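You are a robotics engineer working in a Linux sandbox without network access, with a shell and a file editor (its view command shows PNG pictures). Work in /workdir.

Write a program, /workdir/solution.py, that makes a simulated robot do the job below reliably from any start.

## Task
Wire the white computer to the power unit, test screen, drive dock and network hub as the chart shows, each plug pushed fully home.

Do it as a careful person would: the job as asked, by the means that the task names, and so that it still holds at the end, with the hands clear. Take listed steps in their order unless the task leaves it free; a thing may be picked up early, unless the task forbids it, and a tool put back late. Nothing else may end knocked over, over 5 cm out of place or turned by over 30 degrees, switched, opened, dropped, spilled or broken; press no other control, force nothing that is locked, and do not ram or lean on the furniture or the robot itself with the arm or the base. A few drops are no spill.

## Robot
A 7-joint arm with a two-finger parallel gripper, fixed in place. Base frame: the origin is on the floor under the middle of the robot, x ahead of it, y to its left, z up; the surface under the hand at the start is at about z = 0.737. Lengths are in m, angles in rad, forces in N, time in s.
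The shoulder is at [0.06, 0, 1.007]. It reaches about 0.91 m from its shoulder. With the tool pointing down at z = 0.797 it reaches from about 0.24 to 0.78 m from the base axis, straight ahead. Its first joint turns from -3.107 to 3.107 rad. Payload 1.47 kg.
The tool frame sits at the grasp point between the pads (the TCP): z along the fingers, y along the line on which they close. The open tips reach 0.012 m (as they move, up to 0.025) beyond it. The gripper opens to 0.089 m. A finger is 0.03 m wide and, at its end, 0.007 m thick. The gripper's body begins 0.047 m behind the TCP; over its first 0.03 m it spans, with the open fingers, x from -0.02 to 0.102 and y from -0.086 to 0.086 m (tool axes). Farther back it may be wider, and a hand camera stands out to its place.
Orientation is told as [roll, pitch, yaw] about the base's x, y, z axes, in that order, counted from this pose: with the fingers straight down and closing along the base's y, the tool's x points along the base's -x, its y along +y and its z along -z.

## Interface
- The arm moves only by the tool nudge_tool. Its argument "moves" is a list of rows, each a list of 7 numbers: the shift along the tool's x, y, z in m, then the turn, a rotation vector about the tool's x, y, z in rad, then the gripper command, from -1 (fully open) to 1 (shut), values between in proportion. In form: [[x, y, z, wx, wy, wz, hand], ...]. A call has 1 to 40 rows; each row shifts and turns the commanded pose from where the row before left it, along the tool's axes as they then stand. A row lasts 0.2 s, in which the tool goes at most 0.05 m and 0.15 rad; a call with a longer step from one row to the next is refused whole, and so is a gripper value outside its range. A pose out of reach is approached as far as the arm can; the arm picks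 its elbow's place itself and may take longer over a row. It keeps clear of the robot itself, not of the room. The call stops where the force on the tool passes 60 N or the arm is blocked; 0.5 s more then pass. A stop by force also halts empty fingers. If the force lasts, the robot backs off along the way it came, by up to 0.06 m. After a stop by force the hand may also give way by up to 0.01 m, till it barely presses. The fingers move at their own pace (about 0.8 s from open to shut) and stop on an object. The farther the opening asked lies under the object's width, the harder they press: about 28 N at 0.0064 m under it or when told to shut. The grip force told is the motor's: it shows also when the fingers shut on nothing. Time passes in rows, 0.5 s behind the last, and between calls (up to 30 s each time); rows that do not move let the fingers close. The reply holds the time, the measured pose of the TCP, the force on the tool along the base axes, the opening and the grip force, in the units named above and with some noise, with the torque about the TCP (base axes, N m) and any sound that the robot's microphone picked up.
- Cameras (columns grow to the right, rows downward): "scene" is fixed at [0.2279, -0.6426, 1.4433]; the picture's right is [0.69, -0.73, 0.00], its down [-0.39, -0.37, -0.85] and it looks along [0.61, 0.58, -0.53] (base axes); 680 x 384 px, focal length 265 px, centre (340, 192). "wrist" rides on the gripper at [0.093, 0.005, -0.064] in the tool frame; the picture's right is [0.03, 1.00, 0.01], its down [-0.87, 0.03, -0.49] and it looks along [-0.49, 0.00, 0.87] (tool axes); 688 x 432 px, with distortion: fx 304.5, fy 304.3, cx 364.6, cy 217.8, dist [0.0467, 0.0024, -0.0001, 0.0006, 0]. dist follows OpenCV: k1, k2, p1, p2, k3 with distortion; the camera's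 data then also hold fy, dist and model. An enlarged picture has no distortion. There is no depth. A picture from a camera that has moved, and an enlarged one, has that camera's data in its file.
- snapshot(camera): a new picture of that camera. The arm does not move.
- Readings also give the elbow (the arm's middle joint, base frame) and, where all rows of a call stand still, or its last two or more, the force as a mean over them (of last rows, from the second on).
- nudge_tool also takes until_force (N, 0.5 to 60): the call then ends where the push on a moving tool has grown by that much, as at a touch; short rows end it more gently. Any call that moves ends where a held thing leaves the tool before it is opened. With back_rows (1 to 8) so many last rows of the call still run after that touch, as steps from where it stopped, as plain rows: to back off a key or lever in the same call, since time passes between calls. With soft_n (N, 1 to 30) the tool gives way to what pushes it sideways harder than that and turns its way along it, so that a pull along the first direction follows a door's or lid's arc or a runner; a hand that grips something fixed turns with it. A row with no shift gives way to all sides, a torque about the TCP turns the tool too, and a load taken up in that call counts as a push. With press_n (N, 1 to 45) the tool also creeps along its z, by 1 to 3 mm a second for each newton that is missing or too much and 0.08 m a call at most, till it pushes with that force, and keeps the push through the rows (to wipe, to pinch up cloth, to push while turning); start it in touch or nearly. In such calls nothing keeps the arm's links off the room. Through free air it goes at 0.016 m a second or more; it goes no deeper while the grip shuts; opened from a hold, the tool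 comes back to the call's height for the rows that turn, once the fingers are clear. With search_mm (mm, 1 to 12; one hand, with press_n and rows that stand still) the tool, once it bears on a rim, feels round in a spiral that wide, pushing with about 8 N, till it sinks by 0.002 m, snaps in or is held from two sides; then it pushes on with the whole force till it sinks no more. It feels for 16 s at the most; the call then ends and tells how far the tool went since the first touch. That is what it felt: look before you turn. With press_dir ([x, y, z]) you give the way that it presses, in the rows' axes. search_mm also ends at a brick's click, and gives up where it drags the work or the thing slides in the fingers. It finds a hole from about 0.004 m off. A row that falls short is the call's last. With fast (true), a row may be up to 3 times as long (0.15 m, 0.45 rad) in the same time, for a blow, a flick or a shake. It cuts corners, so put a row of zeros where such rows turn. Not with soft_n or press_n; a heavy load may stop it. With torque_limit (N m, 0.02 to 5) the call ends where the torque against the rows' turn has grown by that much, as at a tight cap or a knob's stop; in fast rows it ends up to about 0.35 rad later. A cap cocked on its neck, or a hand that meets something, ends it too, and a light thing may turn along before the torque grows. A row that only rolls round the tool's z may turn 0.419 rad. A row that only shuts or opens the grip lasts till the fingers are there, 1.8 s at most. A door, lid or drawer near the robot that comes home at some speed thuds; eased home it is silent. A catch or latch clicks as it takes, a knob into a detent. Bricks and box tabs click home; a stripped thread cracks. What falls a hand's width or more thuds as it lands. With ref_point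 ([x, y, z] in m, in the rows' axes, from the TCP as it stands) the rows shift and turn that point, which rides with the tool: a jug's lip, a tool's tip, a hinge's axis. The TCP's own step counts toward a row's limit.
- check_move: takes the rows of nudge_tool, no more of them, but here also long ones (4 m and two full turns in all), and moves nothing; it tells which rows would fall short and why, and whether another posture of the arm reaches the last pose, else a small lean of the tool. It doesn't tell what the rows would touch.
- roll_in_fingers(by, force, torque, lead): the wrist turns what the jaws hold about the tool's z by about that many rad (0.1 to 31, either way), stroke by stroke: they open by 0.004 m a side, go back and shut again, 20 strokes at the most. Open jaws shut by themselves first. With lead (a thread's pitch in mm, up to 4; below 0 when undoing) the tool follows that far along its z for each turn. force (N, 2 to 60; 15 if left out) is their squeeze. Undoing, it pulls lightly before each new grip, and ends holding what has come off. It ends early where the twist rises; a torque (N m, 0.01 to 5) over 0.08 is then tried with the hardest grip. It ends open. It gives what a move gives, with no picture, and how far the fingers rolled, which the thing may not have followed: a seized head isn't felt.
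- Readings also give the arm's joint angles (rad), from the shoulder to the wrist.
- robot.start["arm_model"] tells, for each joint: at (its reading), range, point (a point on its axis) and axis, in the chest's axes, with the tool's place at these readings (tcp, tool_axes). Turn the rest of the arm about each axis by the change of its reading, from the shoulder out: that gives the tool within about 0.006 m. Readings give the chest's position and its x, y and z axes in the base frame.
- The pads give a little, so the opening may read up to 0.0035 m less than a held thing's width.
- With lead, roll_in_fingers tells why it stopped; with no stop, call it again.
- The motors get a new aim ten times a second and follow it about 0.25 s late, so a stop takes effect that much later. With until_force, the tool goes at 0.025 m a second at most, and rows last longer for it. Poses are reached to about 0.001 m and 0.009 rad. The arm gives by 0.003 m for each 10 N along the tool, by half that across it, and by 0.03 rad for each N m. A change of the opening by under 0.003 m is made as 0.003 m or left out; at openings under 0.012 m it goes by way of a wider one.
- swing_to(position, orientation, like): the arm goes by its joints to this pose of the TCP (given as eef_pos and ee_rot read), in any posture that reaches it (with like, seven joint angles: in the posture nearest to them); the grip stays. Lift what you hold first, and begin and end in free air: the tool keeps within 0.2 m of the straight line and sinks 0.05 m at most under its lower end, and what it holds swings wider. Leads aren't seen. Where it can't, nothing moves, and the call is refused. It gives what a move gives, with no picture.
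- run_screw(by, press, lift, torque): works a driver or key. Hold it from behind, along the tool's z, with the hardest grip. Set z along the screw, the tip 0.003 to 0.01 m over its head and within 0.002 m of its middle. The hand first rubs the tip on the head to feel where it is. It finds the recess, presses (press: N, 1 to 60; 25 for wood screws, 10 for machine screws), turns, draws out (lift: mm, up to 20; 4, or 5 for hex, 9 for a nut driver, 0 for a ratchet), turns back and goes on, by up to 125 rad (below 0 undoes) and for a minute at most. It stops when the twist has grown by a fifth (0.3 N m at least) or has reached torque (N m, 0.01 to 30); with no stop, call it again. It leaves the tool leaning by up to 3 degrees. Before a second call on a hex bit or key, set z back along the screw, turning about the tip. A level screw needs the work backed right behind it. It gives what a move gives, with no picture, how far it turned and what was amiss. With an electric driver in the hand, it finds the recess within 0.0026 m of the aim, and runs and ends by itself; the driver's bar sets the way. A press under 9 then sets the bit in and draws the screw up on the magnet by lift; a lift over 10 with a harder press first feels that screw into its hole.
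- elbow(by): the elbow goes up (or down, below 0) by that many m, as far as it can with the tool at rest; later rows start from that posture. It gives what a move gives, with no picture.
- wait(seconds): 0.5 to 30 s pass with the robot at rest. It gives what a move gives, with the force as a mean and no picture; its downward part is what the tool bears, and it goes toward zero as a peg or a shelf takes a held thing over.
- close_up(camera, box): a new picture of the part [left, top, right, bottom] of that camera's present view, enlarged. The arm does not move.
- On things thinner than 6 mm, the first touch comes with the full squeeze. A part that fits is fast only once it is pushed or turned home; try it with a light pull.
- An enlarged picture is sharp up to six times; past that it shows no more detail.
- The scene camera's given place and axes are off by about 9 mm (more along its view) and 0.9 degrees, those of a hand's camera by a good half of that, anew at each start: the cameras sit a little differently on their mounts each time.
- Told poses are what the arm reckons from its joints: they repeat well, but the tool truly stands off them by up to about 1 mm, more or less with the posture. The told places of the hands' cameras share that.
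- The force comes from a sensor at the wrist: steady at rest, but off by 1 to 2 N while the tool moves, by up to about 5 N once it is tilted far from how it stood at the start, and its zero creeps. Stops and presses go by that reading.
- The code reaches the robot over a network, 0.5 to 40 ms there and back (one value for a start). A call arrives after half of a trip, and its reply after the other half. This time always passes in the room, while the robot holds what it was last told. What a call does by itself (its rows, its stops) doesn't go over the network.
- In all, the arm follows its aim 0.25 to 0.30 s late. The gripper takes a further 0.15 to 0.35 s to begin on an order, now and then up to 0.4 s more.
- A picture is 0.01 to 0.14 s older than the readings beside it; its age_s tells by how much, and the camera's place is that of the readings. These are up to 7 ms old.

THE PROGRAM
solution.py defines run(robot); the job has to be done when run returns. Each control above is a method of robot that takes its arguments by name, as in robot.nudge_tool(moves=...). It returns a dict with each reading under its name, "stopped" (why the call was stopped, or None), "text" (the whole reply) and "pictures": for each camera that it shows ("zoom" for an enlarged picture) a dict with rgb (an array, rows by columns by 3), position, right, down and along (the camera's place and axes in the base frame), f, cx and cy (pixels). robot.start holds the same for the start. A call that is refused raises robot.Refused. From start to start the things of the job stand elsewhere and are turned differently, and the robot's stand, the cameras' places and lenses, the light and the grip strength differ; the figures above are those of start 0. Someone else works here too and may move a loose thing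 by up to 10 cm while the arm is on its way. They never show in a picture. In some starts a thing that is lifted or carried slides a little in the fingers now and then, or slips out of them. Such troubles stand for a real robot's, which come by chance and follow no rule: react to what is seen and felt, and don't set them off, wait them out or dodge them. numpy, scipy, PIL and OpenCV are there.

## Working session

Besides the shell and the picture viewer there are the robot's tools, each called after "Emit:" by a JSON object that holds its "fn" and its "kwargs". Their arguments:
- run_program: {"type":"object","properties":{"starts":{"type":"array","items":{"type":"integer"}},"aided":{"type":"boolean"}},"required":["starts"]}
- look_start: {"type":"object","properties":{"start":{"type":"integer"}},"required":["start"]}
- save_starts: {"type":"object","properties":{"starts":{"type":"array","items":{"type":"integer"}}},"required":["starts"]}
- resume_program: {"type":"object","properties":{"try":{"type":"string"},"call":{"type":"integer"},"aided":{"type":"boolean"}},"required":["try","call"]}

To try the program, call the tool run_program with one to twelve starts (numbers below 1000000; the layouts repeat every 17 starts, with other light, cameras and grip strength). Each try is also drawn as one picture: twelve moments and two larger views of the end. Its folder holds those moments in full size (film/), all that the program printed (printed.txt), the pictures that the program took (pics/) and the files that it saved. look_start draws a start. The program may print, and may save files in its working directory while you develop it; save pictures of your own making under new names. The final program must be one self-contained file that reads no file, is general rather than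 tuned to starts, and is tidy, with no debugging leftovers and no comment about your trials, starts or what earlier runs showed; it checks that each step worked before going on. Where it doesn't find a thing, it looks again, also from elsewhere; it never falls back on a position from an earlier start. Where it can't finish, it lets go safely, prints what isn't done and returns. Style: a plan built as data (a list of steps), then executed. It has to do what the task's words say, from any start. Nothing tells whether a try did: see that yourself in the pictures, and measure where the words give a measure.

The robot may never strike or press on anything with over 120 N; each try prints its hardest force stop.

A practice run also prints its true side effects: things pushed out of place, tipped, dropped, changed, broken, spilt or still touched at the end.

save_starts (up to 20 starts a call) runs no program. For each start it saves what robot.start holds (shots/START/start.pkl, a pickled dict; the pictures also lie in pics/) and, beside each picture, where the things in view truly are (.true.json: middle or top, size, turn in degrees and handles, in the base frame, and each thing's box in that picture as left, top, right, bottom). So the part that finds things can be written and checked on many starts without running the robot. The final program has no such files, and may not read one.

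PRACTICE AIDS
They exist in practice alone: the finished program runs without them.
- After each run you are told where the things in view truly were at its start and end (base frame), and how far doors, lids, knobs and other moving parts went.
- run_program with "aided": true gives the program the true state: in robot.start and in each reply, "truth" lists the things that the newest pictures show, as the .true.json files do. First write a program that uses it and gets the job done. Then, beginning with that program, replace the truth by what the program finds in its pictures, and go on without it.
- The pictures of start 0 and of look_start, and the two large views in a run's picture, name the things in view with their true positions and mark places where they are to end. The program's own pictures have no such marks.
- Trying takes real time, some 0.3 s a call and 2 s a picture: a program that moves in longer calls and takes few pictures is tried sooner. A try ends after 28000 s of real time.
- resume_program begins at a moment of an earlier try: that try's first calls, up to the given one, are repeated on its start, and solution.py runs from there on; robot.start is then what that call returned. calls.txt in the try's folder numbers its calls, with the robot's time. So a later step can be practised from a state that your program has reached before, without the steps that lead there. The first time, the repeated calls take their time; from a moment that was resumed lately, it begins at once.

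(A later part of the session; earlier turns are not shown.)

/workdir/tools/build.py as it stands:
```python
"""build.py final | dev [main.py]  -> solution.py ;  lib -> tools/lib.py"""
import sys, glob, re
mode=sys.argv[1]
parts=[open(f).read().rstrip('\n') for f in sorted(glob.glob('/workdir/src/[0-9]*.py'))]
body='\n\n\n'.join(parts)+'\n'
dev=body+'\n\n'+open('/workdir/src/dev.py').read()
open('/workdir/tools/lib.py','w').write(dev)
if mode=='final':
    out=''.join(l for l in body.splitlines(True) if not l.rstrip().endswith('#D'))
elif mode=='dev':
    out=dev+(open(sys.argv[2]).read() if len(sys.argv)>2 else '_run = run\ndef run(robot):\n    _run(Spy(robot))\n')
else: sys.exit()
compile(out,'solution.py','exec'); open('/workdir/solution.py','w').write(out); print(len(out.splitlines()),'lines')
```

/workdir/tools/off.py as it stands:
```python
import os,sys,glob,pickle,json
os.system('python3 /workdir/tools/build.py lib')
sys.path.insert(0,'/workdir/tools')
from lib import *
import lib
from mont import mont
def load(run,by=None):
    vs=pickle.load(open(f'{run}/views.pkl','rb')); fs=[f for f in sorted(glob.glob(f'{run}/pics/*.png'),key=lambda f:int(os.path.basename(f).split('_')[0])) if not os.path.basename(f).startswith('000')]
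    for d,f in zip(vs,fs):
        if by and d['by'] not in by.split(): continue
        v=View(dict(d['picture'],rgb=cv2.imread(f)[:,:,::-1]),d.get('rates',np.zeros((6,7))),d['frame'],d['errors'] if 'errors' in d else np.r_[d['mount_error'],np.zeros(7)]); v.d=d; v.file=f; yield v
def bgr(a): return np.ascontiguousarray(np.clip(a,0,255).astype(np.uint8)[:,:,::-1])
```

```bash
cd /workdir && cat src/60_wire.py
```

```text
Loose = namedtuple("Loose", "pose socket tops")  # a plug on the bench, where it goes, and the views around it


class Wirer:
    """Takes up the leads and plugs them in."""

    def __init__(self, bench, hand):
        self.bench, self.hand, self.arm = bench, hand, bench.arm
        self.chance = np.random.default_rng(0)
        self.failures = Counter()  # for each lead, since the last thing that went well

    def survey(self, y):
        self.hand.rise(y)
        return TopView(*[self.arm.look(np.array([-0.13, side, 0.0]), 0.62) for side in (-0.2, 0.2)])

    def pair_up(self, lead, top):
        """The lead's loose plugs, each with the socket on its own side, in the order in which to take them."""
        bench = self.bench
        free = bench.waiting(lead)
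        found = top.plugs(lead, [bench.sockets[name] for name in bench.chart[lead] if name not in free])[:len(free)]
        log('loose', [(round(float(s), 2), p[[0, 1, 3]].round(3)) for p, s in found])  #D
        overhang = len(found) == 2 and (
            top.cord(lead, *[cord_end(plug) for plug, _ in found])[:, 0].min() < BENCH_FRONT + 0.005)
        pairs = []
        for (plug, _), (other, score) in zip(found, found[::-1]):
            leftward = plug[1] - other[1] if other is not plug and score > 0.8 else np.sin(plug[3])
            name = free[0] if leftward > 0 else free[-1]
            side = 0.8 if name == bench.chart[lead][0] else -0.8
            # The outer socket comes first, unless the other plug might then be dragged over the bench's edge.
            rank = np.linalg.norm(other[:3] - bench.sockets[name]) if overhang else -abs(SOCKETS[name][1])
            pairs.append((rank, np.r_[plug[:3], wrap(plug[3] - side) + side, plug[4:]], name))
        return [pair[1:] for pair in sorted(pairs, key=lambda pair: pair[0])]

    def inspect(self, lead, plug, top):
        """Looks at a loose plug from both sides; gives its pose, or None, and the top views around it."""
        across = 0.07 * level(plug[3] + np.pi / 2)
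        middle = np.array([min(plug[0], -0.02 - abs(across[0])), plug[1].clip(-0.3, 0.27), 0.235])
        views = []
        for eye in (middle + across, middle - across):
            self.hand.hover(eye, plug[:3])
            views.append(self.arm.look(plug[:3], 0.15))
        best, needed = None, 0.4
        for rise, roll in ((0.0, 0.0), (0.003, np.pi / 2), (0.009, 0.0), (0.018, 0.0), (0.027, 0.0)):
            if needed < 0.95 and not (roll and lead.width == lead.height):
                guess = np.r_[top.view.cast(plug[:3], plug[2] + rise), plug[3], 0.0, roll]
                rough, _ = fit_plug(views, lead, guess, [0.004, 0.003, 0.004, 0.15, 0.02, 0.02])
                fitted, share = fit_plug(views, lead, rough, [0.001, 0.001, 0.002, 0.05, 0.15, 0.15])
                log('inspect', fitted, share, LAST['bias'], versus(lead, fitted))  #D
                if share > needed:
                    best, needed = fitted, share + 0.05
        tops = [TopView(view) for view in views]
        for each in (top, *tops) if best is not None else ():
            each.hide_tip(lead, best)
        return best, tops

    def threaded(self, lead, plug, top):
        """Whether the cord runs under a lead that is wired further along and would be looped round it."""
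        line = top.cord(lead, cord_end(plug.pose), self.bench.anchor(lead))
        cord = np.linspace(line[:-1], line[1:], 8)
        way = np.linspace(plug.pose[:3], self.bench.sockets[plug.socket] * Y - 0.06 * X, 200)
        return any(all((top.shows(top.masks[other], points) > 0.8).sum() > 1 for points in (cord, way))
                   for other in LEADS[:2] if lead in LEADS[2:] and not self.bench.waiting(other))

    def wired_cords(self, lead, top):
        """Where the cords of the other leads hang from their sockets."""
        wired = [other for other in LEADS if self.bench.anchor(other) is not None]
        return ndimage.binary_dilation(top.others(lead, among=wired) & (top.grid[..., 0] > -0.11), iterations=2)

    def regard(self, lead, hold):
        """Looks how the plug sits in the fingers."""
        arm = self.arm
        if arm.grip_width() < lead.width - 0.002:
            raise Setback("the plug slipped out of the fingers")
        plug = hold.plug(arm.pose())
        seen, share = fit_plug([arm.look(plug[:3], 0.1)], lead, plug, [0.004, 0.0005, 1e-4, 0.005, 0.005, 0.005])
        log('regard', (about_z(-plug[3]) @ (seen - plug)[:3] * 1000).round(1), (seen - plug)[3:], share, versus(lead, seen))  #D
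        if share < 0.3:
            raise Setback("the plug sits askew in the fingers")
        return Hold(arm.pose(), seen)

    def gap(self, name):
        """Looks how far the plug stands out of a socket; infinite if no plug is seen in it."""
        plug = np.r_[self.bench.sockets[name] + SEAT, 0, 0, 0]
        seen, share = fit_plug([self.arm.look(plug[:3], 0.1)], SOCKETS[name][0], plug,
                               [0.005, 0.001, 1e-4, 0.05, 0.005, 0.005], seated=True)
        log('gap', name, ((seen - plug)[:3] * 1000).round(1), seen[3], share, versus(SOCKETS[name][0], plug))  #D
        return plug[0] - seen[0] if share > 0.5 else np.inf

    def insert(self, lead, hold, carry, name):
        """Carries the held plug to its socket and pushes it in; on the rim, it tries higher and lower."""
        seat = self.bench.sockets[name] + SEAT
        ready = hold.pose(seat - (lead.tip[0] + 0.012) * X)
        self.hand.carry([*carry, np.r_[ready[:2], carry[-1][2] - 0.015, ready[3:]], ready])
        for offset in (0.0, 0.0015, -0.0015, 0.003, -0.003):
            hold = self.regard(lead, hold)
            outcome = self.hand.push(hold.pose(seat + offset * Z), lead.tip[0] + 0.002, rim=lead.tip[0])
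            if outcome != "snap": log('*' + outcome)  #D
            if outcome == "snap" or (outcome == "stuck" and self.gap(name) < lead.tip[0] - 0.003):
                self.hand.let_go()
                return
            self.arm.move(ready, step=0.005, rest=2)
            if outcome == "stuck":
                break
        raise Setback("the plug did not go in")

    def confirm(self, name):
        """Notes whether a socket has its plug fully home, pressing on it if it stands out."""
        gap = self.gap(name)
        if 0.0011 < gap < 0.012:
            self.hand.press_home(self.bench.sockets[name], gap)
            gap = self.gap(name)
        if gap < 0.0016:
            if name not in self.bench.plugged: log('SEATED', name, '[', round(gap * 1000, 1))  #D
            self.bench.plugged.add(name)
        else:
            log('*LOST', name, gap)  #D
            self.bench.plugged.discard(name)

    def plug_in(self, lead, plug):
        """Takes a plug and plugs it in, if the hand can get at it."""
        hand, arm = self.hand, self.arm
        seat = self.bench.sockets[plug.socket] + SEAT
        for grasp, opening in grasps(lead, plug.pose, plug.tops):
            route = hand.route(grasp, opening, Hold(grasp, plug.pose).pose(seat))
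            if route:
                break
        else:
            log('*no grasp')  #D
            return False
        if opening < lead.width + 0.0055 or grasp[5]: log('*high', round(grasp[5], 2) or '')  #D
        approach, carry = route
        hand.reach([*approach, shifted(grasp, 0.04 * Z)], opening)
        seen, share = fit_plug([arm.look(plug.pose[:3], 0.1)], lead, plug.pose,
                               [0.003, 0.002, 1e-4, 0.05, 0.005, 0.005])
        log('hover', (seen - plug.pose).round(4), share)  #D
        if share < 0.35 or np.linalg.norm((seen - plug.pose)[:3]) > 0.003:
            raise Setback("the plug is no longer where it was")
        hand.close_on(grasp + (seen - plug.pose) * [1, 1, 0, 1, 0, 0], lead.width)
        self.insert(lead, self.regard(lead, Hold(arm.pose(), seen)), carry, plug.socket)
        self.confirm(plug.socket)
        if plug.socket not in self.bench.plugged:
            raise Setback("the plug is not home")
        return True

    def slide(self, lead, plug, top):
        """Slides a plug into the open and turns it towards the units, if the hand can get at it."""
        places = open_places(lead, plug.pose, top, self.bench.sockets[plug.socket], self.bench.anchor(lead))
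        turn = plug.pose[3].clip(-1.3, 1.3) - plug.pose[3]
        wired = self.wired_cords(lead, top)
        for start in presses(lead, plug.pose, plug.tops)[:40]:
            for place in places[::3]:
                stop = np.r_[place + about_z(turn) @ (start - plug.pose)[:3], start[3] + turn, start[4:]]
                if not top.shows(wired, np.linspace(finger_ends(start), finger_ends(stop), 9)[2:]).any():
                    if self.hand.rub(start, stop, 0.012):
                        log('*slide', lead.name[:3], plug.pose[[0, 1, 3]].round(2), (place - plug.pose[:3])[:2].round(2), start[3:5])  #D
                        return True
                    break
        return False

    def turn_over(self, lead, plug):
        """Draws a plug that stands on its side over by its top edge, under the slope of the shut fingers' ends."""
        heading = wrap(2 * plug.pose[3] + np.pi) / 2
        for way in self.chance.permutation([-1, 1]):
            edge = plug.pose[:3] + (lead.width * Z + way * lead.height * level(heading)) / 2 - 0.001 * Z
            start = np.r_[edge, heading, -0.45 * way, 0.0]
            start = shifted(start, -hand_axes(start) @ (FINGER_CORNER * Z + way * 0.005 * X))
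            if self.hand.rub(start, shifted(start, way * 0.02 * level(heading)), 0.002):
                log('*turned over', way)  #D
                return True
        return False

    def draw_out(self, lead, plugs, top):
        """Pulls a lead along by its cord, away from the first of the plugs, or from one that is out of sight."""
        hand, anchor = self.hand, self.bench.anchor(lead)
        ends = [cord_end(plug.pose) for plug in plugs] + ([] if anchor is None else [anchor])
        line = top.cord(lead, *ends[:2]) if plugs else top.cord(lead, ends[0] if ends else top.thickest(lead))[::-1]
        others, wired = top.others(lead), self.wired_cords(lead, top)
        for index, lean in itertools.product(range(self.chance.integers(2, 5), len(line) - 2), (0.7, 0.3)):
            heading = np.arctan2(*(line[index + 1] - line[index - 1])[1::-1])
            pinch = pinch_pose(np.r_[line[index, :2], 0.0008], wrap(2 * heading) / 2, lean)
            shift = (line[index] + 0.07 * level(heading)).clip([-0.2, -0.3, 0], [-0.1, 0.3, 1]) - line[index]
            approach = [np.r_[min(pinch[0], -0.1), pinch[1], 0.14, pinch[3:]], shifted(pinch, 0.05 * Z)]
            drag = [shifted(pinch, 0.015 * Z), shifted(pinch, shift + 0.015 * Z), shifted(pinch, shift + 0.003 * Z)]
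            sweep = finger_sweep(pinch, 0.0, CORD_OPENING)
            if (top.shows(top.masks[lead], line[index - 1:index + 2]).mean() > 0.5
                    and not top.shows(others, sweep).any()
                    and not top.shows(wired, np.linspace(sweep, sweep + shift, 9)).any()
                    and hand.has_room([*approach, pinch, *np.linspace(*drag[:2], 8)], CORD_OPENING + 0.006)
                    and self.arm.can_move(*approach, pinch, *drag)):
                log('*drag', lead.name[:3], index, line[index, :2].round(3), shift[:2].round(2))  #D
                hand.reach(approach, CORD_OPENING)
                hand.close_on(pinch, CORD_WIDTH)
                self.arm.move(*drag, step=0.02, until_force=6)
                hand.let_go()
                return True
        return False

    def advance(self, lead, failures):
        """Plugs in one end of a lead, or moves the lead so that this can be done; failures vary the way."""
        side = np.sign(sum(SOCKETS[name][1] for name in self.bench.chart[lead]))
        top = self.survey(side * (0.1, 0.2, -0.05)[failures % 3])
        awkward, buried = [], []
        for guess, name in self.pair_up(lead, top):
            pose, tops = self.inspect(lead, guess, top)
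            if pose is None:
                log('*no plug')  #D
                continue
            plug = Loose(pose, name, tops)
            if covered(lead, pose, tops) or self.threaded(lead, plug, top):
                log('*covered' if covered(lead, pose, tops) else '*threaded')  #D
                buried.append(plug)
            elif failures % 3 < 2 and abs(pose[5]) < 0.5 and self.plug_in(lead, plug):
                return True
            else:
                if abs(pose[5]) > 0.5: log('*roll', pose[5])  #D
                awkward.append(plug)
        return (any(self.turn_over(lead, plug) for plug in awkward if abs(plug.pose[5]) > 1.0)
                or any(self.slide(lead, plug, top) for plug in awkward + buried * (failures % 2))
                or self.draw_out(lead, buried + awkward, top)
                or any(self.slide(lead, plug, top) for plug in buried))

    def work_on(self, lead):
        self.bench.checked = False
        self.failures[lead] += 1
        if not self.advance(lead, self.failures[lead] - 1):
            raise Setback("the lead cannot be got at")
        self.failures[lead] = 0

    def check_plugs(self):
        """Looks at every plug from above, since later work may have tugged at it."""
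        self.hand.rise()
        for name in [name for name in SOCKETS if name in self.bench.plugged]:
            seat = self.bench.sockets[name] + SEAT
            self.hand.hover(np.array([-0.03, seat[1], 0.18]), seat)
            self.confirm(name)
        self.bench.checked = True
```

```bash
cd /workdir && cat src/40_leads.py src/50_hand.py
```

```text
THIN, THICK = 2, 8  # cells of a top view that a cord fills at least, and that only a plug fills


def ramp(values, low, high):
    return np.clip((values - low) / (high - low), 0, 1)


def plug_axes(plug):
    """A plug's pose is [x, y, z, heading, pitch, roll] of its body's middle; its x runs to the tip."""
    heading, pitch, roll = plug[3:6]
    return Rotation.from_euler("ZYX", [heading, -pitch, roll]).as_matrix()


def cord_end(plug):
    return plug[:3] - (PLUG_LENGTH / 2 + RELIEF_LENGTH) * plug_axes(plug)[:, 0]


class TopView:
    """Where each lead's colour shows on the bench, from pictures taken at one place."""

    CELL, HEIGHT = 0.001, 0.005

    def __init__(self, *views):
        self.view = views[0]
        self.grid = sheet(self.HEIGHT * Z, X, Y, ticks(BENCH_FRONT, -0.002, self.CELL),
                          ticks(BENCH_RIGHT, BENCH_LEFT, self.CELL))
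        self.seen = np.zeros(self.grid.shape[:2], bool)
        contrast = np.zeros(self.grid.shape, np.float32)
        for view in views:
            shown = view.shows(self.grid)
            if shown.any():
                colours = np.log(view.sample(self.grid) + 5)
                colours[~shown] = np.median(colours[shown], axis=0)
                bench = ndimage.median_filter(colours[::4, ::4], size=(15, 25, 1))
                contrast[shown] = (colours - cv2.resize(bench, shown.shape[::-1]))[shown]
                self.seen |= shown
        red, green, blue = cv2.split(cv2.GaussianBlur(contrast, (0, 0), 0.6))
        tint, tone = (red + green) / 2 - blue, (red + green + blue) / 3
        self.tint, self.tone = tint, tone  #D
        grey = ramp(abs(tint), 0.35, 0.2)
        self.masks = {YELLOW: ramp(tint, 0.35, 0.7), BLUE: ramp(tint, -0.2, -0.45),
                      WHITE: ramp(tone, 0.12, 0.27) * grey,
                      BLACK: ndimage.grey_closing(ramp(tone, -0.3, -0.6), 5) * grey * (tone < 0.1)}

    def shows(self, layer, points):
        """What a layer over the bench holds where points in space are seen."""
        cells = (self.view.cast(points, self.HEIGHT) - self.grid[0, 0])[..., :2] / self.CELL
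        return ndimage.map_coordinates(layer, np.moveaxis(cells, -1, 0), order=0)

    def near(self, point, radius):
        return np.linalg.norm(self.grid - self.view.cast(point, self.HEIGHT), axis=-1) < radius

    def hide_tip(self, lead, plug):
        """Keeps a plug's own metal tip from being taken for another lead."""
        tip = self.near(plug[:3] + (PLUG_LENGTH + lead.tip[0]) / 2 * plug_axes(plug)[:, 0], np.hypot(*lead.tip) / 2)
        for other in {WHITE, BLACK} - {lead}:
            self.masks[other][tip] = 0

    def thickest(self, lead):
        return self.grid.reshape(-1, 3)[ndimage.uniform_filter(self.masks[lead], 21).argmax()]

    def plugs(self, lead, sockets):
        """Poses and scores of patches of a plug's size with a cord behind and none ahead, outside the sockets."""
        across, along = np.meshgrid(around(0.04, self.CELL), around(0.04, self.CELL))
        headings = np.linspace(-np.pi, np.pi, 48, endpoint=False)
        end, side = PLUG_LENGTH / 2, lead.width / 2
        scores = []
        for heading in headings:
            ahead = along * np.cos(heading) + across * np.sin(heading)
            aside = abs(across * np.cos(heading) - along * np.sin(heading))
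            body = abs(ahead) < end
            parts = ((0.8, body & (aside > 0.0038) & (aside < side)), (0.2, body & (aside < 0.0038)),
                     (-0.3, body & (aside > side + 0.002) & (aside < side + 0.006)),
                     (-0.3, (abs(abs(ahead) - end - 0.005) < 0.003) & (abs(aside - 0.008) < 0.003)),
                     (0.25, (abs(ahead + end + 0.011) < 0.009) & (aside < 0.002)),
                     (-0.25, (abs(ahead - end - 0.016) < 0.005) & (aside < 0.003)))
            kernel = np.float32(sum(weight * part / part.sum() for weight, part in parts))
            scores.append(cv2.filter2D(self.masks[lead], -1, kernel, borderType=cv2.BORDER_CONSTANT))
        score, best = np.max(scores, axis=0), np.argmax(scores, axis=0)
        for socket, out in itertools.product(sockets, (0.0, 0.015)):
            score[self.near(socket - out * X, 0.02)] = 0
        found = []
        while len(found) < 2 and score.max() > 0.55:
            cell = np.unravel_index(score.argmax(), score.shape)
            place = self.view.cast(self.grid[cell], lead.height / 2)
            found.append((np.r_[place, headings[best[cell]], 0.0, 0.0], score[cell]))
            score[self.near(place, 0.028)] = 0
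        return found

    def others(self, lead, least=THIN, among=LEADS):
        """Where things at least so many cells thick lie that are not this lead, nor the shadows along it."""
        own = ndimage.maximum_filter(self.masks[lead], 7) > 0.5
        square = np.ones((least, least))
        found = np.zeros_like(own)
        for other in set(among) - {lead}:
            found |= ndimage.binary_opening((self.masks[other] > 0.6) & ~(own & (other == BLACK)), square)
        if lead == WHITE and YELLOW in among:  # the other plugs' shiny tips look white too
            bodies = ndimage.binary_opening(self.masks[YELLOW] + self.masks[BLUE] > 0.6, np.ones((THICK, THICK)))
            found |= ndimage.binary_dilation(bodies, iterations=10) & (self.masks[WHITE] > 0.6)
        labels = ndimage.label(found)[0]
        return (np.bincount(labels.ravel()) > 40)[labels] & found

    def cord(self, lead, start, stop=None):
        """Points 1 cm apart along the lead's cord from start to stop, or as far as it can be followed."""
        own = self.masks[lead][::2, ::2]
        covered = ndimage.maximum_filter(self.others(lead) | ~self.seen, 5, mode="constant", cval=1)[::2, ::2]
        cost = np.minimum(1 + 40 * (1 - ndimage.uniform_filter(own, 2)) ** 2, np.where(covered, 5, 41)).ravel()
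        index = np.arange(own.size).reshape(own.shape)
        steps = ((index[1:], index[:-1], 1), (index[:, 1:], index[:, :-1], 1),
                 (index[1:, 1:], index[:-1, :-1], 1.4), (index[1:, :-1], index[:-1, 1:], 1.4))
        graph = sum(sparse.csr_matrix((length * (cost[one] + cost[other]).ravel(), (one.ravel(), other.ravel())),
                                      shape=(own.size, own.size)) for one, other, length in steps)
        places = self.grid[::2, ::2].reshape(-1, 3)

        def nearest(point):
            return np.linalg.norm(places - self.view.cast(point, self.HEIGHT), axis=1).argmin()

        distance, previous = dijkstra(graph, directed=False, indices=nearest(start), return_predecessors=True)
        if stop is None:
            path = [np.argmax(distance * (own.ravel() > 0.8) * (distance < 3 * lead.cord / self.CELL))]
        else:
            path = [nearest(stop)]
        while previous[path[-1]] >= 0:
            path.append(previous[path[-1]])
        line = ndimage.gaussian_filter1d(places[path[::-1]], 2, axis=0, mode="nearest")
        run = np.r_[0, np.linalg.norm(np.diff(line, axis=0), axis=1).cumsum()]
        line = np.transpose([np.interp(ticks(0, run[-1], 0.01), run, values) for values in line.T])
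        return self.view.cast(line, CORD_WIDTH / 2)


def filled(tops, layers, points):
    """Which of the points lie in something that each top view shows in its layer."""
    return np.all([top.shows(layer, points) for top, layer in zip(tops, layers)], axis=0)


def outline(view, lead, plug, hidden):
    """Points on the core of the rounded body that give its outline in a view, and the outward ways.

    Left out are the stretch where the cord leaves and a hidden width of the front.
    """
    half = np.array([PLUG_LENGTH, lead.width, lead.height]) / 2 - lead.corner
    corners = half * np.array(list(itertools.product((-1, 1), repeat=3)))

    def flat(points):
        pixels = view.project(plug[:3] + points @ plug_axes(plug).T) - view.project(plug[:3])
        return pixels @ [1, 1j] * view.pixel_size(plug[:3])

    hull = corners[cv2.convexHull(np.float32(np.c_[flat(corners).real, flat(corners).imag]), returnPoints=False)[:, 0]]
    ends = np.roll(hull, -1, axis=0)
    runs = flat(ends) - flat(hull)
    points, angles = [], []
    for start, stop, run, bend in zip(hull, ends, runs, np.angle(np.roll(runs, -1) / runs)):
        straight, curved = round(abs(run) / 0.001), round(abs(bend) * lead.corner / 0.0005)
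        points.extend([*np.linspace(start, stop, straight), *[stop] * curved])
        angles.extend(np.angle(-1j * run) + np.r_[np.zeros(straight), np.linspace(0, bend, curved + 2)[1:-1]])
    points, normals = np.array(points), np.exp(1j * np.array(angles))
    rim = (flat(points) + lead.corner * normals) * np.exp(-1j * np.angle(flat(0.01 * X)))
    shown = 2 * abs(rim.imag) > np.where(rim.real > 0, hidden, RELIEF_WIDTH + 0.001)
    return points[shown], np.c_[normals.real, normals.imag][shown]


def fit_plug(views, lead, guess, spread, seated=False):
    """Fits a plug's pose to its outlines; gives the pose and the share of the outline that agrees."""
    hidden = lead.width - 0.001 if seated else lead.tip[1] + 0.0015 if lead == WHITE else 0.0
    likenesses = [cv2.GaussianBlur(np.log(view.rgb + 12) @ np.float32(lead.colour), (0, 0), 1.0) for view in views]
    spread = np.r_[spread, 0.0002]
    frame = about_z(guess[3])

    def posed(change):
        return guess + np.r_[frame @ change[:3], change[3:6]]

    def rim(change, view, points, normals):
        """The last entry of the change is how much wider the plug looks than it is."""
        plug = posed(change)
        places = plug[:3] + points @ plug_axes(plug).T
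        scale = view.picture["f"] / ((places - view.place) @ view.axes[:, 2])
        return view.project(places) + normals * ((lead.corner + change[6]) * scale)[:, None], scale

    def misses(change):
        errors = []
        for view, points, normals, found in edges:
            pixels, scale = rim(change, view, points, normals)
            errors.extend(((pixels - found) * normals).sum(-1) / scale)
        return np.array(errors)

    def misfit(change):
        return np.r_[np.arctan(3 * misses(change) / reach) * reach / 0.0009, change / spread]

    fits = []
    for start in (0.0, -0.8, 0.8):
        change = start * spread[0] * np.eye(7)[0]
        for reach in (0.004, 0.0025, 0.0015, 0.0008):
            edges, total = [], 0
            for view, likeness in zip(views, likenesses):
                points, normals = outline(view, lead, posed(change), hidden)
                pixels, scale = rim(change, view, points, normals)
                play = sum(((rim(change + step, view, points, normals)[0] - pixels) * normals).sum(-1) ** 2
                           for step in np.diag(spread)) ** 0.5 / scale
                offsets = around(reach + 0.0004, 0.00005)
                lines = np.float32(pixels[:, None] + normals[:, None] * np.outer(scale, offsets)[..., None])
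                profiles = cv2.remap(likeness, lines, None, cv2.INTER_LINEAR, borderMode=cv2.BORDER_REPLICATE)
                drop = -20 * ndimage.gaussian_filter1d(profiles, 3, order=1)
                drop *= abs(offsets) < np.minimum(reach, 2 * play)[:, None]
                best, clear = drop.argmax(-1), drop.max(-1) > 0.2
                edges.append((view, points[clear], normals[clear], lines[np.arange(len(lines)), best][clear]))
                total += len(points)
            change = least_squares(misfit, change, x_scale=spread, max_nfev=20).x
        fits.append((posed(change), (abs(misses(change)) < 0.0004).sum() / total))
        if fits[-1][1] >= max(f[1] for f in fits): LAST['edges'] = edges; LAST['rims'] = [rim(change, v, *outline(v, lead, posed(change), hidden))[0] for v in views]; LAST['bias'] = change[6]  #D
    return max(fits, key=lambda fit: fit[1])
def hand_surface(opening):
    """Points on boxes around the fingers, knuckles, gripper body, camera and wrist, in tool axes."""
    half = opening / 2
    boxes = (((-0.015, half, -0.005), (0.015, half + 0.008, 0.025)),
             ((-0.015, half, -0.030), (0.015, half + 0.022, -0.005)),
             ((-0.020, 0.0, -0.080), (0.020, half + 0.047, -0.030)),
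             ((-0.038, 0.0, -0.190), (0.038, 0.065, -0.075)),
             ((0.020, 0.0, -0.110), (0.115, 0.05, -0.047)),
             ((-0.060, 0.0, -0.300), (0.060, 0.06, -0.190)))
    points = np.concatenate([list(itertools.product(*np.linspace(low, high, 4).T)) for low, high in boxes])
    return np.r_[points, points * [1, -1, 1]]


def finger_sweep(pose, width, opening):
    """Points close to the bench that the fingertips pass through as they close on a thing of that width."""
    sides = ticks(width / 2 + 0.002, opening / 2 + 0.008, 0.001)
    points = np.array(list(itertools.product(around(0.016, 0.002), np.r_[sides, -sides], ticks(0.009, 0.025, 0.002))))
    points = pose[:3] + points @ hand_axes(pose).T
    return points[points[:, 2] < 0.009]


def finger_ends(pose):
    """Points on the lowest part of the shut fingers' ends."""
    points = sheet(FINGER_CORNER * Z, X, Y, around(0.016, 0.002), around(0.01, 0.002)).reshape(-1, 3)
    points = pose[:3] + points @ hand_axes(pose).T
    return points[points[:, 2] < points[:, 2].min() + 0.006]


def ways(start, stop):
    """Ways between two hand poses; a wide turn is best made with the hand near upright, to spare the wrist."""
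    between = [start + share * (stop - start) for share in (0.15, 0.85)]
    upright = [np.r_[pose[:4], min(pose[4], 0.35), 0.0] for pose in between]
    return [[stop]] if abs(stop[3] - start[3]) < 0.7 else [[*upright, stop], [stop]]


def pinch_pose(corner, heading, lean, roll=0.0):
    """The hand pose that puts the middle of the fingers' lowest edge at a place."""
    pose = np.r_[corner, heading, lean, roll]
    return shifted(pose, -hand_axes(pose) @ FINGER_CORNER)


def covered(lead, plug, tops):
    """Whether another lead is seen across a plug's top."""
    along, across, up = plug_axes(plug).T
    face = sheet(plug[:3] + lead.height / 2 * up, along, across,
                 around(PLUG_LENGTH / 2 - 0.002, 0.001), around(lead.width / 2 - 0.003, 0.001))
    return abs(plug[5]) < 1.0 and any((top.shows(top.masks[other], face) > 0.5).sum() > 12
                                      for top in tops for other in LEADS if other != lead)


def grasps(lead, plug, tops):
    """The hand poses and openings that take a plug by its sides, short of its front, best first.

    The fingers reach down to the bench where it is bare, and otherwise stay above the cords on it.
    """
    along, _, up = plug_axes(plug).T
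    roll = plug[5] if abs(plug[5]) > 0.1 else 0.0
    for least, floor, spares in ((THIN, 0.001, (0.012, 0.006)), (THICK, CORD_WIDTH + 0.0005, (0.005,))):
        layers = [top.others(lead, least) for top in tops]
        for lean, spare in itertools.product((0.8, 0.95, 0.65, 1.05, 0.45, 0.25), spares[bool(roll):] or spares):
            opening = lead.width + spare
            middle = plug[:3] + along * min(PLUG_LENGTH / 2 - 0.0035 - 0.03 * np.cos(lean - plug[4]), -0.002)
            lowest = max(floor, 0.001 + abs(roll) * (opening / 2 + 0.007))
            pose = pinch_pose(middle - up * min(lead.height / 2 - 0.001, middle[2] - lowest), plug[3], lean, roll)
            if not filled(tops, layers, finger_sweep(pose, lead.width, opening)).any():
                yield pose, opening


class Hold:
    """How a plug sits in the fingers."""

    def __init__(self, pose, plug):
        self.offset = hand_axes(pose).T @ (plug[:3] - pose[:3])
        self.lean = pose[4] - plug[4]  # of the hand, when the plug is level

    def plug(self, pose):
        return np.r_[pose[:3] + hand_axes(pose) @ self.offset, pose[3], pose[4] - self.lean, pose[5]]

    def pose(self, place, heading=0.0):
        """The hand pose that holds the plug level with its middle at a place."""
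        pose = np.r_[place, heading, self.lean, 0.0]
        return shifted(pose, -hand_axes(pose) @ self.offset)


def presses(lead, plug, tops):
    """Hand poses in which the shut fingers' ends bear on a plug and on nothing else, best first."""
    summit = plug[:3] + abs(plug_axes(plug)[2, 1:]) @ [lead.width / 2, lead.height / 2] * Z
    leads, plugs = ([top.others(lead, least) for top in tops] for least in (THIN, THICK))
    found = []
    for along, heading, (lean, ahead) in itertools.product(
            around(0.018, 0.006), around(1.5, 0.5), ((0.03, 0.015), (0.03, 0.026), (0.7, 0.0))):
        pose = pinch_pose(summit + along * level(plug[3]) - ahead * level(heading), heading, lean)
        points = finger_ends(pose)
        over = (abs((points - plug[:3]) @ about_z(plug[3]))[:, :2] < [PLUG_LENGTH / 2, lead.width / 2]).all(1)
        crossed = filled(tops, leads, points)
        if over.sum() >= 20 and not (crossed & over).any() and not filled(tops, plugs, points[~over]).any():
            found.append((crossed.sum() - over.sum() + 20 * abs(heading), pose))
    return [pose for _, pose in sorted(found, key=lambda entry: entry[0])]


def open_places(lead, plug, top, goal, anchor):
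    """Places to which a plug can be slid, best first: clear of other leads and on the way to its socket."""
    places = (plug[:3] + sheet(np.zeros(3), X, Y, around(0.12, 0.01), around(0.12, 0.01))).reshape(-1, 3)
    distance = np.linalg.norm(places - plug[:3], axis=1)
    allowed = (distance > 0.025) & (places[:, 0] > BENCH_FRONT + 0.03) & (places[:, 0] < -0.1)
    allowed &= abs(places[:, 1]) < 0.33
    if anchor is not None:
        allowed &= np.linalg.norm(places - anchor, axis=1) < lead.cord - 0.01
    score = -0.1 * distance - 0.05 * abs(places[:, 1] - goal[1]) - 0.05 * abs(places[:, 0] + 0.15)
    for least in (THIN, THICK):
        room = ndimage.distance_transform_edt(~top.others(lead, least)) * top.CELL
        passage = top.shows(room, np.linspace(plug[:3], places, 13)[1:])
        score += passage[-1].clip(0, 0.035) / 2 - 0.15 * distance * (passage < 0.012).mean(0)
    return places[allowed][np.argsort(-score[allowed])]
```

```bash
cd /workdir && cat src/dev.py tools/summ.py tools/lg tools/tops.py tools/crops.py; ls runs/019*; ls tools
```

```text
# ---- development aids
import pickle, time, sys
np.set_printoptions(precision=4, suppress=True, linewidth=220)
LAST = {}
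LOGF = [None]
DEV = dict(call=0, arm=None, truth=None, views=[], t=0)
def log(*a):
    a = [round(float(x), 4) if isinstance(x, (float, np.floating)) else x for x in a]
    if LOGF[0] is not False: print(f"[{DEV['call']} {DEV['t']}]", *a, file=LOGF[0] or sys.stdout, flush=True)
class Spy:
    def __init__(s, robot):
        s._r = robot; s.start = robot.start; s.Refused = robot.Refused
        LOGF[0] = open('log.txt', 'w')
    def __getattr__(s, name):
        def call(**k):
            DEV['call'] += 1
            try: r = getattr(s._r, name)(**k)
            except s.Refused as e:
                log('   REFUSED', name, str(e)[:200]); raise
            DEV['t'] = r.get('time_s', DEV['t'])
            if r.get('truth') and name in ('snapshot', 'close_up'): DEV['truth'] = r['truth']
            if name == 'check_move' and 'would fall short' in r: log('   short', str(r['would fall short'])[:160])
            return r
        return call
def _caller():
    f = sys._getframe(2)
    while f.f_code.co_name in ('look_down', '<listcomp>'): f = f.f_back
    return f.f_code.co_name
_move, _look, _init = Arm.move, Arm.look, Arm.__init__
def _dmove(s, *p, **k):
    ok = _move(s, *p, **k); r = s.reading
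    log('   mv', sys._getframe(1).f_code.co_name, s.pose().round(4), 'err', ((s.pose() - (p[-1] if p else s.aim))[:3] * 1000).round(1), 'F', s.force().round(1), 'w', r['grip_width'], 'q', np.round(r['joint angles'], 1), '' if ok else 'STOP ' + str(r['stopped'])[:70], r.get('heard') or '')
    return ok
def _dlook(s, *a):
    v = _look(s, *a)
    DEV['views'].append(dict(call=DEV['call'], by=_caller(), tag=DEV.get('tag'), frame=s.frame, errors=s.errors, rates=v.told[2], pose=s.pose(), aim=s.aim, opening=s.opening, width=s.grip_width(), truth=DEV['truth'], args=a, mount=s.mount,
                             plugged=set(DEV['bench'].plugged) if 'bench' in DEV else set(), sockets=dict(DEV['bench'].sockets) if 'bench' in DEV else None,
                             picture={k: x for k, x in v.picture.items() if k != 'rgb'}))
    pickle.dump(DEV['views'], open('views.pkl', 'wb'))
    return v
_binit = Bench.__init__
def _dbinit(s, *a):
    _binit(s, *a); DEV['bench'] = s
Arm.move, Arm.look, Bench.__init__ = _dmove, _dlook, _dbinit
def true_plugs(truth, frame, lead):
    """[(body centre, heading, tilt)] in the bench frame"""
    col = lead.name.split()[0]; out = []; B = about_z(-frame[3])
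    for t in truth or []:
        if t['name'] == col + ' plug':
            c = B @ (np.array(t['centre']) - frame[:3]); h = np.radians(t['yaw'] + 90) - frame[3]
            out.append((c, wrap(h), t.get('tilt', 0)))
    return out
def versus(lead, plug, truth=None, frame=None):
    """truth minus estimate, in the plug's heading frame (mm), heading (deg), tilt"""
    c = true_plugs(truth or DEV['truth'], DEV['bench'].arm.frame if frame is None else frame, lead)
    if not c: return ''
    p, h, t = min(c, key=lambda x: np.linalg.norm(x[0] - plug[:3]))
    d = about_z(-plug[3]) @ (p - plug[:3]) - (lead.tip[0] - RELIEF_LENGTH) / 2 * X
    return f'TRUE{(d * 1000).round(1)} {np.degrees(wrap(2 * (h - plug[3])) / 2):.0f} {t}'
"""summ.py RUNDIR... : one line per event of interest"""
import sys,re
for d in sys.argv[1:]:
    out=[]; peak=0; n=0
    for l in open(d+'/log.txt'):
        m=re.match(r'\[(\d+) [\d.]+\] (.*)',l)
        if not m: continue
        c,t=m.groups()
        if t.startswith('push'):
            f=float(re.findall(r'\[([^\]]*)\]',t)[1].split()[0]); peak=max(peak,-f); n+=1
        elif t.startswith('SEATED'):
            out.append(f"OK({t.split(' [')[0][7:].replace('computer','c')} {peak:.0f}N/{n} {t.split('[')[1].strip()})"); peak=n=0
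        elif t.startswith('SETBACK'): out.append(f'@{c} !!{t[8:].split()[0]} '+t.split('lead ',1)[-1]+(f' {peak:.0f}N/{n}' if n else '')); peak=n=0
        elif 'STOP' in t and 'mv hover' not in t and not ('mv rub' in t and 'changed by' in t): out.append(f'@{c} STOP {t.split()[1]}:'+t.split('STOP')[1][:60].strip())
        elif 'REFUSED' in t: out.append(f'@{c} refused')
        elif t.startswith('*'): out.append(f'@{c} {t[1:]}')
        elif t.startswith('   mv') and re.search(r'thud|crack',t): out.append(f'@{c} THUD')
    print(d.split('/')[-1]+':',re.sub(' +',' ','; '.join(out)).replace('0.','.').replace('stopped in row','row').replace('the force on the tool changed by as much','force'))
#!/bin/bash
# lg RUN FROM TO [grep -v pattern]
awk -v a=$2 -v b=$3 '{c=substr($1,2)+0; if(c>=a&&c<=b)print}' $1/log.txt | grep -v "${4:- mv }" | sed -E 's/ +/ /g; s/\[ /[/g; s/ \]/]/g; s/([[ -])0\./\1./g; s/^\[([0-9]+) [0-9.]+\]/\1/; s/ None$//; s/array//g' | cut -c1-${W:-170}
"""tops.py COLS WIDTH run[:call,...|all|a-b]... -> view/m.png of rectified surveys (default: the last). env YR=lo,hi crops"""
from off import *
ims=[];names=[]
lo,hi=map(float,os.environ.get('YR','-.43,.43').split(','))
for a in sys.argv[3:]:
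    run,_,idx=a.partition(':'); vs=list(load(run,'survey')); pairs=list(zip(vs[::2],vs[1::2]))
    if idx=='all': sel=range(len(pairs))
    elif '-' in idx: f,t=map(int,idx.split('-')); sel=[k for k,p in enumerate(pairs) if f<=p[0].d['call']<=t]
    elif idx: sel=[max(k for k,p in enumerate(pairs) if p[0].d['call']<=int(x)) for x in idx.split(',')]
    else: sel=[-1]
    for i in sel:
        g=sheet(0.004*Z,-X,-Y,ticks(-.015,.275,.001),ticks(-hi,-lo,.001)); out=np.zeros(g.shape)
        for v in pairs[i]: m=v.shows(g); out[m]=v.sample(g)[m]
        ims.append(bgr(out)); names.append(run.split('start')[-1]+f" @{v.d['call']}")
mont(ims,int(sys.argv[1]),'/workdir/view/m.png',names,w=int(sys.argv[2]))
"""crops.py COLS W run:a-b[:by] ... -> view/m.png of the program's close pictures"""
from off import *
ims=[];names=[]
for a in sys.argv[3:]:
    run,rng,*by=a.split(':'); f,t=map(int,rng.split('-'))
    for v in load(run,by[0].replace(',',' ') if by else None):
        if f<=v.d['call']<=t and v.d['by']!='survey':
            ims.append(bgr(v.rgb[:,80:-80])); names.append(f"{run.split('start')[-1]} {v.d['call']} {v.d['by']}")
mont(ims,int(sys.argv[1]),'/workdir/view/m.png',names,w=int(sys.argv[2]))
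runs/019_start1:
calls.txt
film
film.png
log.txt
pics
printed.txt
solution.py
views.pkl

runs/019_start10:
calls.txt
film
film.png
log.txt
pics
printed.txt
solution.py
views.pkl

runs/019_start13:
calls.txt
film
film.png
log.txt
pics
printed.txt
solution.py
views.pkl

runs/019_start2:
calls.txt
film
film.png
log.txt
pics
printed.txt
solution.py
views.pkl

runs/019_start3:
calls.txt
film
film.png
log.txt
pics
printed.txt
solution.py
views.pkl

runs/019_start5:
calls.txt
film
film.png
log.txt
pics
printed.txt
solution.py
views.pkl

runs/019_start7:
calls.txt
film
film.png
log.txt
pics
printed.txt
solution.py
views.pkl

runs/019_start8:
calls.txt
film
film.png
log.txt
pics
printed.txt
solution.py
views.pkl
build.py
cam.py
crops.py
explib.py
fits.py
lg
lib.py
mont.py
off.py
pushes.py
py
sock.py
sub.py
summ.py
tops.py
```

```bash
cd /workdir && cat src/30_row.py | head -80; cat tools/off.py tools/sub.py tools/fits.py
```

```text
def match_row(view):
    """Finds the line on which the units' faces stand by their colours; gives score, place and turn."""
    cell = 0.004
    xs, ys = ticks(-0.038, 0.046, cell), ticks(-0.39, 0.36, cell)
    pattern = np.zeros((len(xs), len(ys), 3), np.float32)
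    for _, right, left, colour in UNITS:
        pattern[np.ix_(xs > 0, (ys > right) & (ys < left))] = np.log(colour)
    opponents = np.float32([[0.2, 1, 0.5], [0.2, -1, 0.5], [0.2, 0, -1]])
    pattern = pattern @ opponents
    best = (-1.0, None, 0.0)
    for turn in ticks(-0.7, 0.7, 0.02):
        grid = sheet(view.place * [1, 1, 0], level(turn), level(turn + np.pi / 2),
                     ticks(-0.2, 0.55, cell), ticks(-0.75, 0.75, cell))
        plan = np.log(view.sample(grid) + 25) @ opponents
        shown = view.shows(grid)
        plan[~shown] = np.median(plan[shown], axis=0)
        _, score, _, (column, row) = cv2.minMaxLoc(cv2.matchTemplate(plan, pattern, cv2.TM_CCOEFF_NORMED))
        if score > best[0]:
            best = (score, grid[row, column] - about_z(turn) @ [xs[0], ys[0], 0], turn)
    return best


def socket_likeness(view, place, lead, cell, margin):
    """How well an empty socket, a dark hole with a rim, fits the face at each cell around a place."""
    width, height = lead.hole
    across, down = np.meshgrid(*[around(size / 2 + 0.0035, cell) for size in lead.hole])
    outside = (np.hypot(across, down) - width / 2 if width == height
               else np.maximum(abs(across) - width / 2, abs(down) - height / 2))
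    soft = max(0.0003, 1.5 * view.pixel_size(place))
    hole = np.clip(0.5 - outside / soft, 0, 1)
    rim = np.clip(0.5 - (outside - 0.0008) / soft, 0, 1) - hole
    shapes = [np.float32(shape - shape.mean()) for shape in (hole, rim)]
    unmix = np.linalg.inv([[(one * other).sum() for one in shapes] for other in shapes])
    rows, columns = (around(cell * (count // 2 + margin), cell) for count in hole.shape)
    face = view.sample(sheet(place, -Z, -Y, rows, columns))
    window = np.ones(hole.shape, np.float32)
    explained = spread = tones = 0
    for channel in cv2.split(cv2.GaussianBlur(face - face.mean((0, 1)), (0, 0), 0.8)):
        sums = np.stack([cv2.matchTemplate(channel, shape, cv2.TM_CCORR) for shape in shapes], -1)
        tones = tones + sums @ unmix
        explained = explained + (sums @ unmix * sums).sum(-1)
        spread = (spread + cv2.matchTemplate(channel ** 2, window, cv2.TM_CCORR) + 2 * window.size
                  - cv2.matchTemplate(channel, window, cv2.TM_CCORR) ** 2 / window.size)
    return explained / spread * (tones[..., 1] > tones[..., 0])


def match_sockets(view, places, reach):
    """The common shift along the face at which the named sockets are seen, or None."""
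    cell = max(0.00015, reach / 100)
    margin = round(reach / cell)
    score = np.mean([socket_likeness(view, place, SOCKETS[name][0], cell, margin)
                     for name, place in places.items()], axis=0)
    down, right = np.array(np.unravel_index(score.argmax(), score.shape)) - margin
    LAST['socket'] = score.max()  #D
    if score.max() < 0.55 or max(abs(down), abs(right)) == margin:
        return None
    return -cell * (down * Z + right * Y)


class Bench:
    """What is known of the work place."""

    def __init__(self, arm):
        self.arm = arm
        self.sockets = {name: np.array([0.0, y, SOCKET_HEIGHT]) for name, (_, y) in SOCKETS.items()}
        self.chart = {}  # the left and the right socket of each lead
        self.plugged = set()
        self.located = self.checked = False

    def waiting(self, lead):
        return [name for name in self.chart[lead] if name not in self.plugged]

    def is_wired(self, lead):
        return lead in self.chart and not self.waiting(lead)

    def anchor(self, lead):
        """Where the cord leaves a plugged end of the lead; None if both ends are loose."""
        return next((self.sockets[name] - (PLUG_LENGTH + RELIEF_LENGTH) * X
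                     for name in self.chart[lead] if name in self.plugged), None)

import os,sys,glob,pickle,json
os.system('python3 /workdir/tools/build.py lib')
sys.path.insert(0,'/workdir/tools')
from lib import *
import lib
from mont import mont
def load(run,by=None):
    vs=pickle.load(open(f'{run}/views.pkl','rb')); fs=[f for f in sorted(glob.glob(f'{run}/pics/*.png'),key=lambda f:int(os.path.basename(f).split('_')[0])) if not os.path.basename(f).startswith('000')]
    for d,f in zip(vs,fs):
        if by and d['by'] not in by.split(): continue
        v=View(dict(d['picture'],rgb=cv2.imread(f)[:,:,::-1]),d.get('rates',np.zeros((6,7))),d['frame'],d['errors'] if 'errors' in d else np.r_[d['mount_error'],np.zeros(7)]); v.d=d; v.file=f; yield v
def bgr(a): return np.ascontiguousarray(np.clip(a,0,255).astype(np.uint8)[:,:,::-1])
def sub(f, *pairs):
    p='/workdir/src/'+f if '/' not in f else f; s=open(p).read()
    for a,b in zip(pairs[::2],pairs[1::2]):
        assert s.count(a)==1,(s.count(a),a)
        s=s.replace(a,b)
    open(p,'w').write(s)
def between(f, a, b, new):
    p='/workdir/src/'+f; s=open(p).read(); i=s.index(a); j=s.index(b,i+1) if b else len(s)
    open(p,'w').write(s[:i]+new+s[j:])
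"""offline check of fit_plug against truth"""
from off import *
import time
rng=np.random.default_rng(0)
def truth_for(v):
    p=v.d['args'][0]; best=None
    for lead in LEADS:
        for c,h,t in true_plugs(v.d['truth'],v.d['frame'],lead):
            d=np.linalg.norm(c-p)
            if best is None or d<best[0]: best=(d,lead,c,h,t)
    return best
res={}
for run in sys.argv[1:]:
    L=open(run+'/log.txt').read()
    vs=list(load(run,'inspect take regard plug_in')); i=0
    while i<len(vs):
        v=vs[i]; by=v.d['by']; views=vs[i:i+2] if by=='inspect' else [v]; i+=len(views)
        d,lead,c,h,t=truth_for(v)
        if d>0.015: continue
        if by=='inspect':
            import re
            m=re.search(r'\[%d [\d.]+\] inspect \[([^\]]*)\]'%views[1].d['call'],L); h0=float(m.group(1).split()[3])
        else: h0=v.d['pose'][3]
        h=h0+wrap(2*(h-h0))/2
        tp=np.r_[c-level(h)*(lead.tip[0]-RELIEF_LENGTH)/2,h,0,0]
        for a in (-0.004,0.004):
            g=tp.copy(); g[:3]+=level(h)*a
            t0=time.time()
            if by=='inspect':
                g[:3]+=level(h+1.57)*rng.normal()*0.001; g[3]+=rng.normal()*0.05; g[2]=lead.height/2
                f,s=fit_plug(views,lead,g,[0.004,0.003,0.002,0.15,0.02,0.02]); f,s=fit_plug(views,lead,f,[0.001,0.001,0.002,0.05,0.1,0.1])
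            elif by=='take': f,s=fit_plug(views,lead,g,[0.003,0.002,1e-4,0.05,0.005,0.005])
            elif by=='regard': f,s=fit_plug(views,lead,g,[0.004,0.0003,1e-4,0.005,0.005,0.005])
            else: f,s=fit_plug(views,lead,g,[0.005,0.0004,1e-4,0.02,0.005,0.005],seated=True)
            e=about_z(-h)@(f-tp)[:3]*1000
            res.setdefault((by,lead.name[:5]),[]).append(np.r_[e,np.degrees(f[3]-h),s,time.time()-t0])
            if abs(e[0])>1.8: print(run[-7:],v.d['call'],by,lead.name[:5],a,e.round(1),round(s,2),t)
for k,r in sorted(res.items()):
    r=np.array(r); print(k,len(r),'med',np.median(r,0).round(2),'sd',r.std(0)[:4].round(2),'minshare',r[:,4].min().round(2))
```

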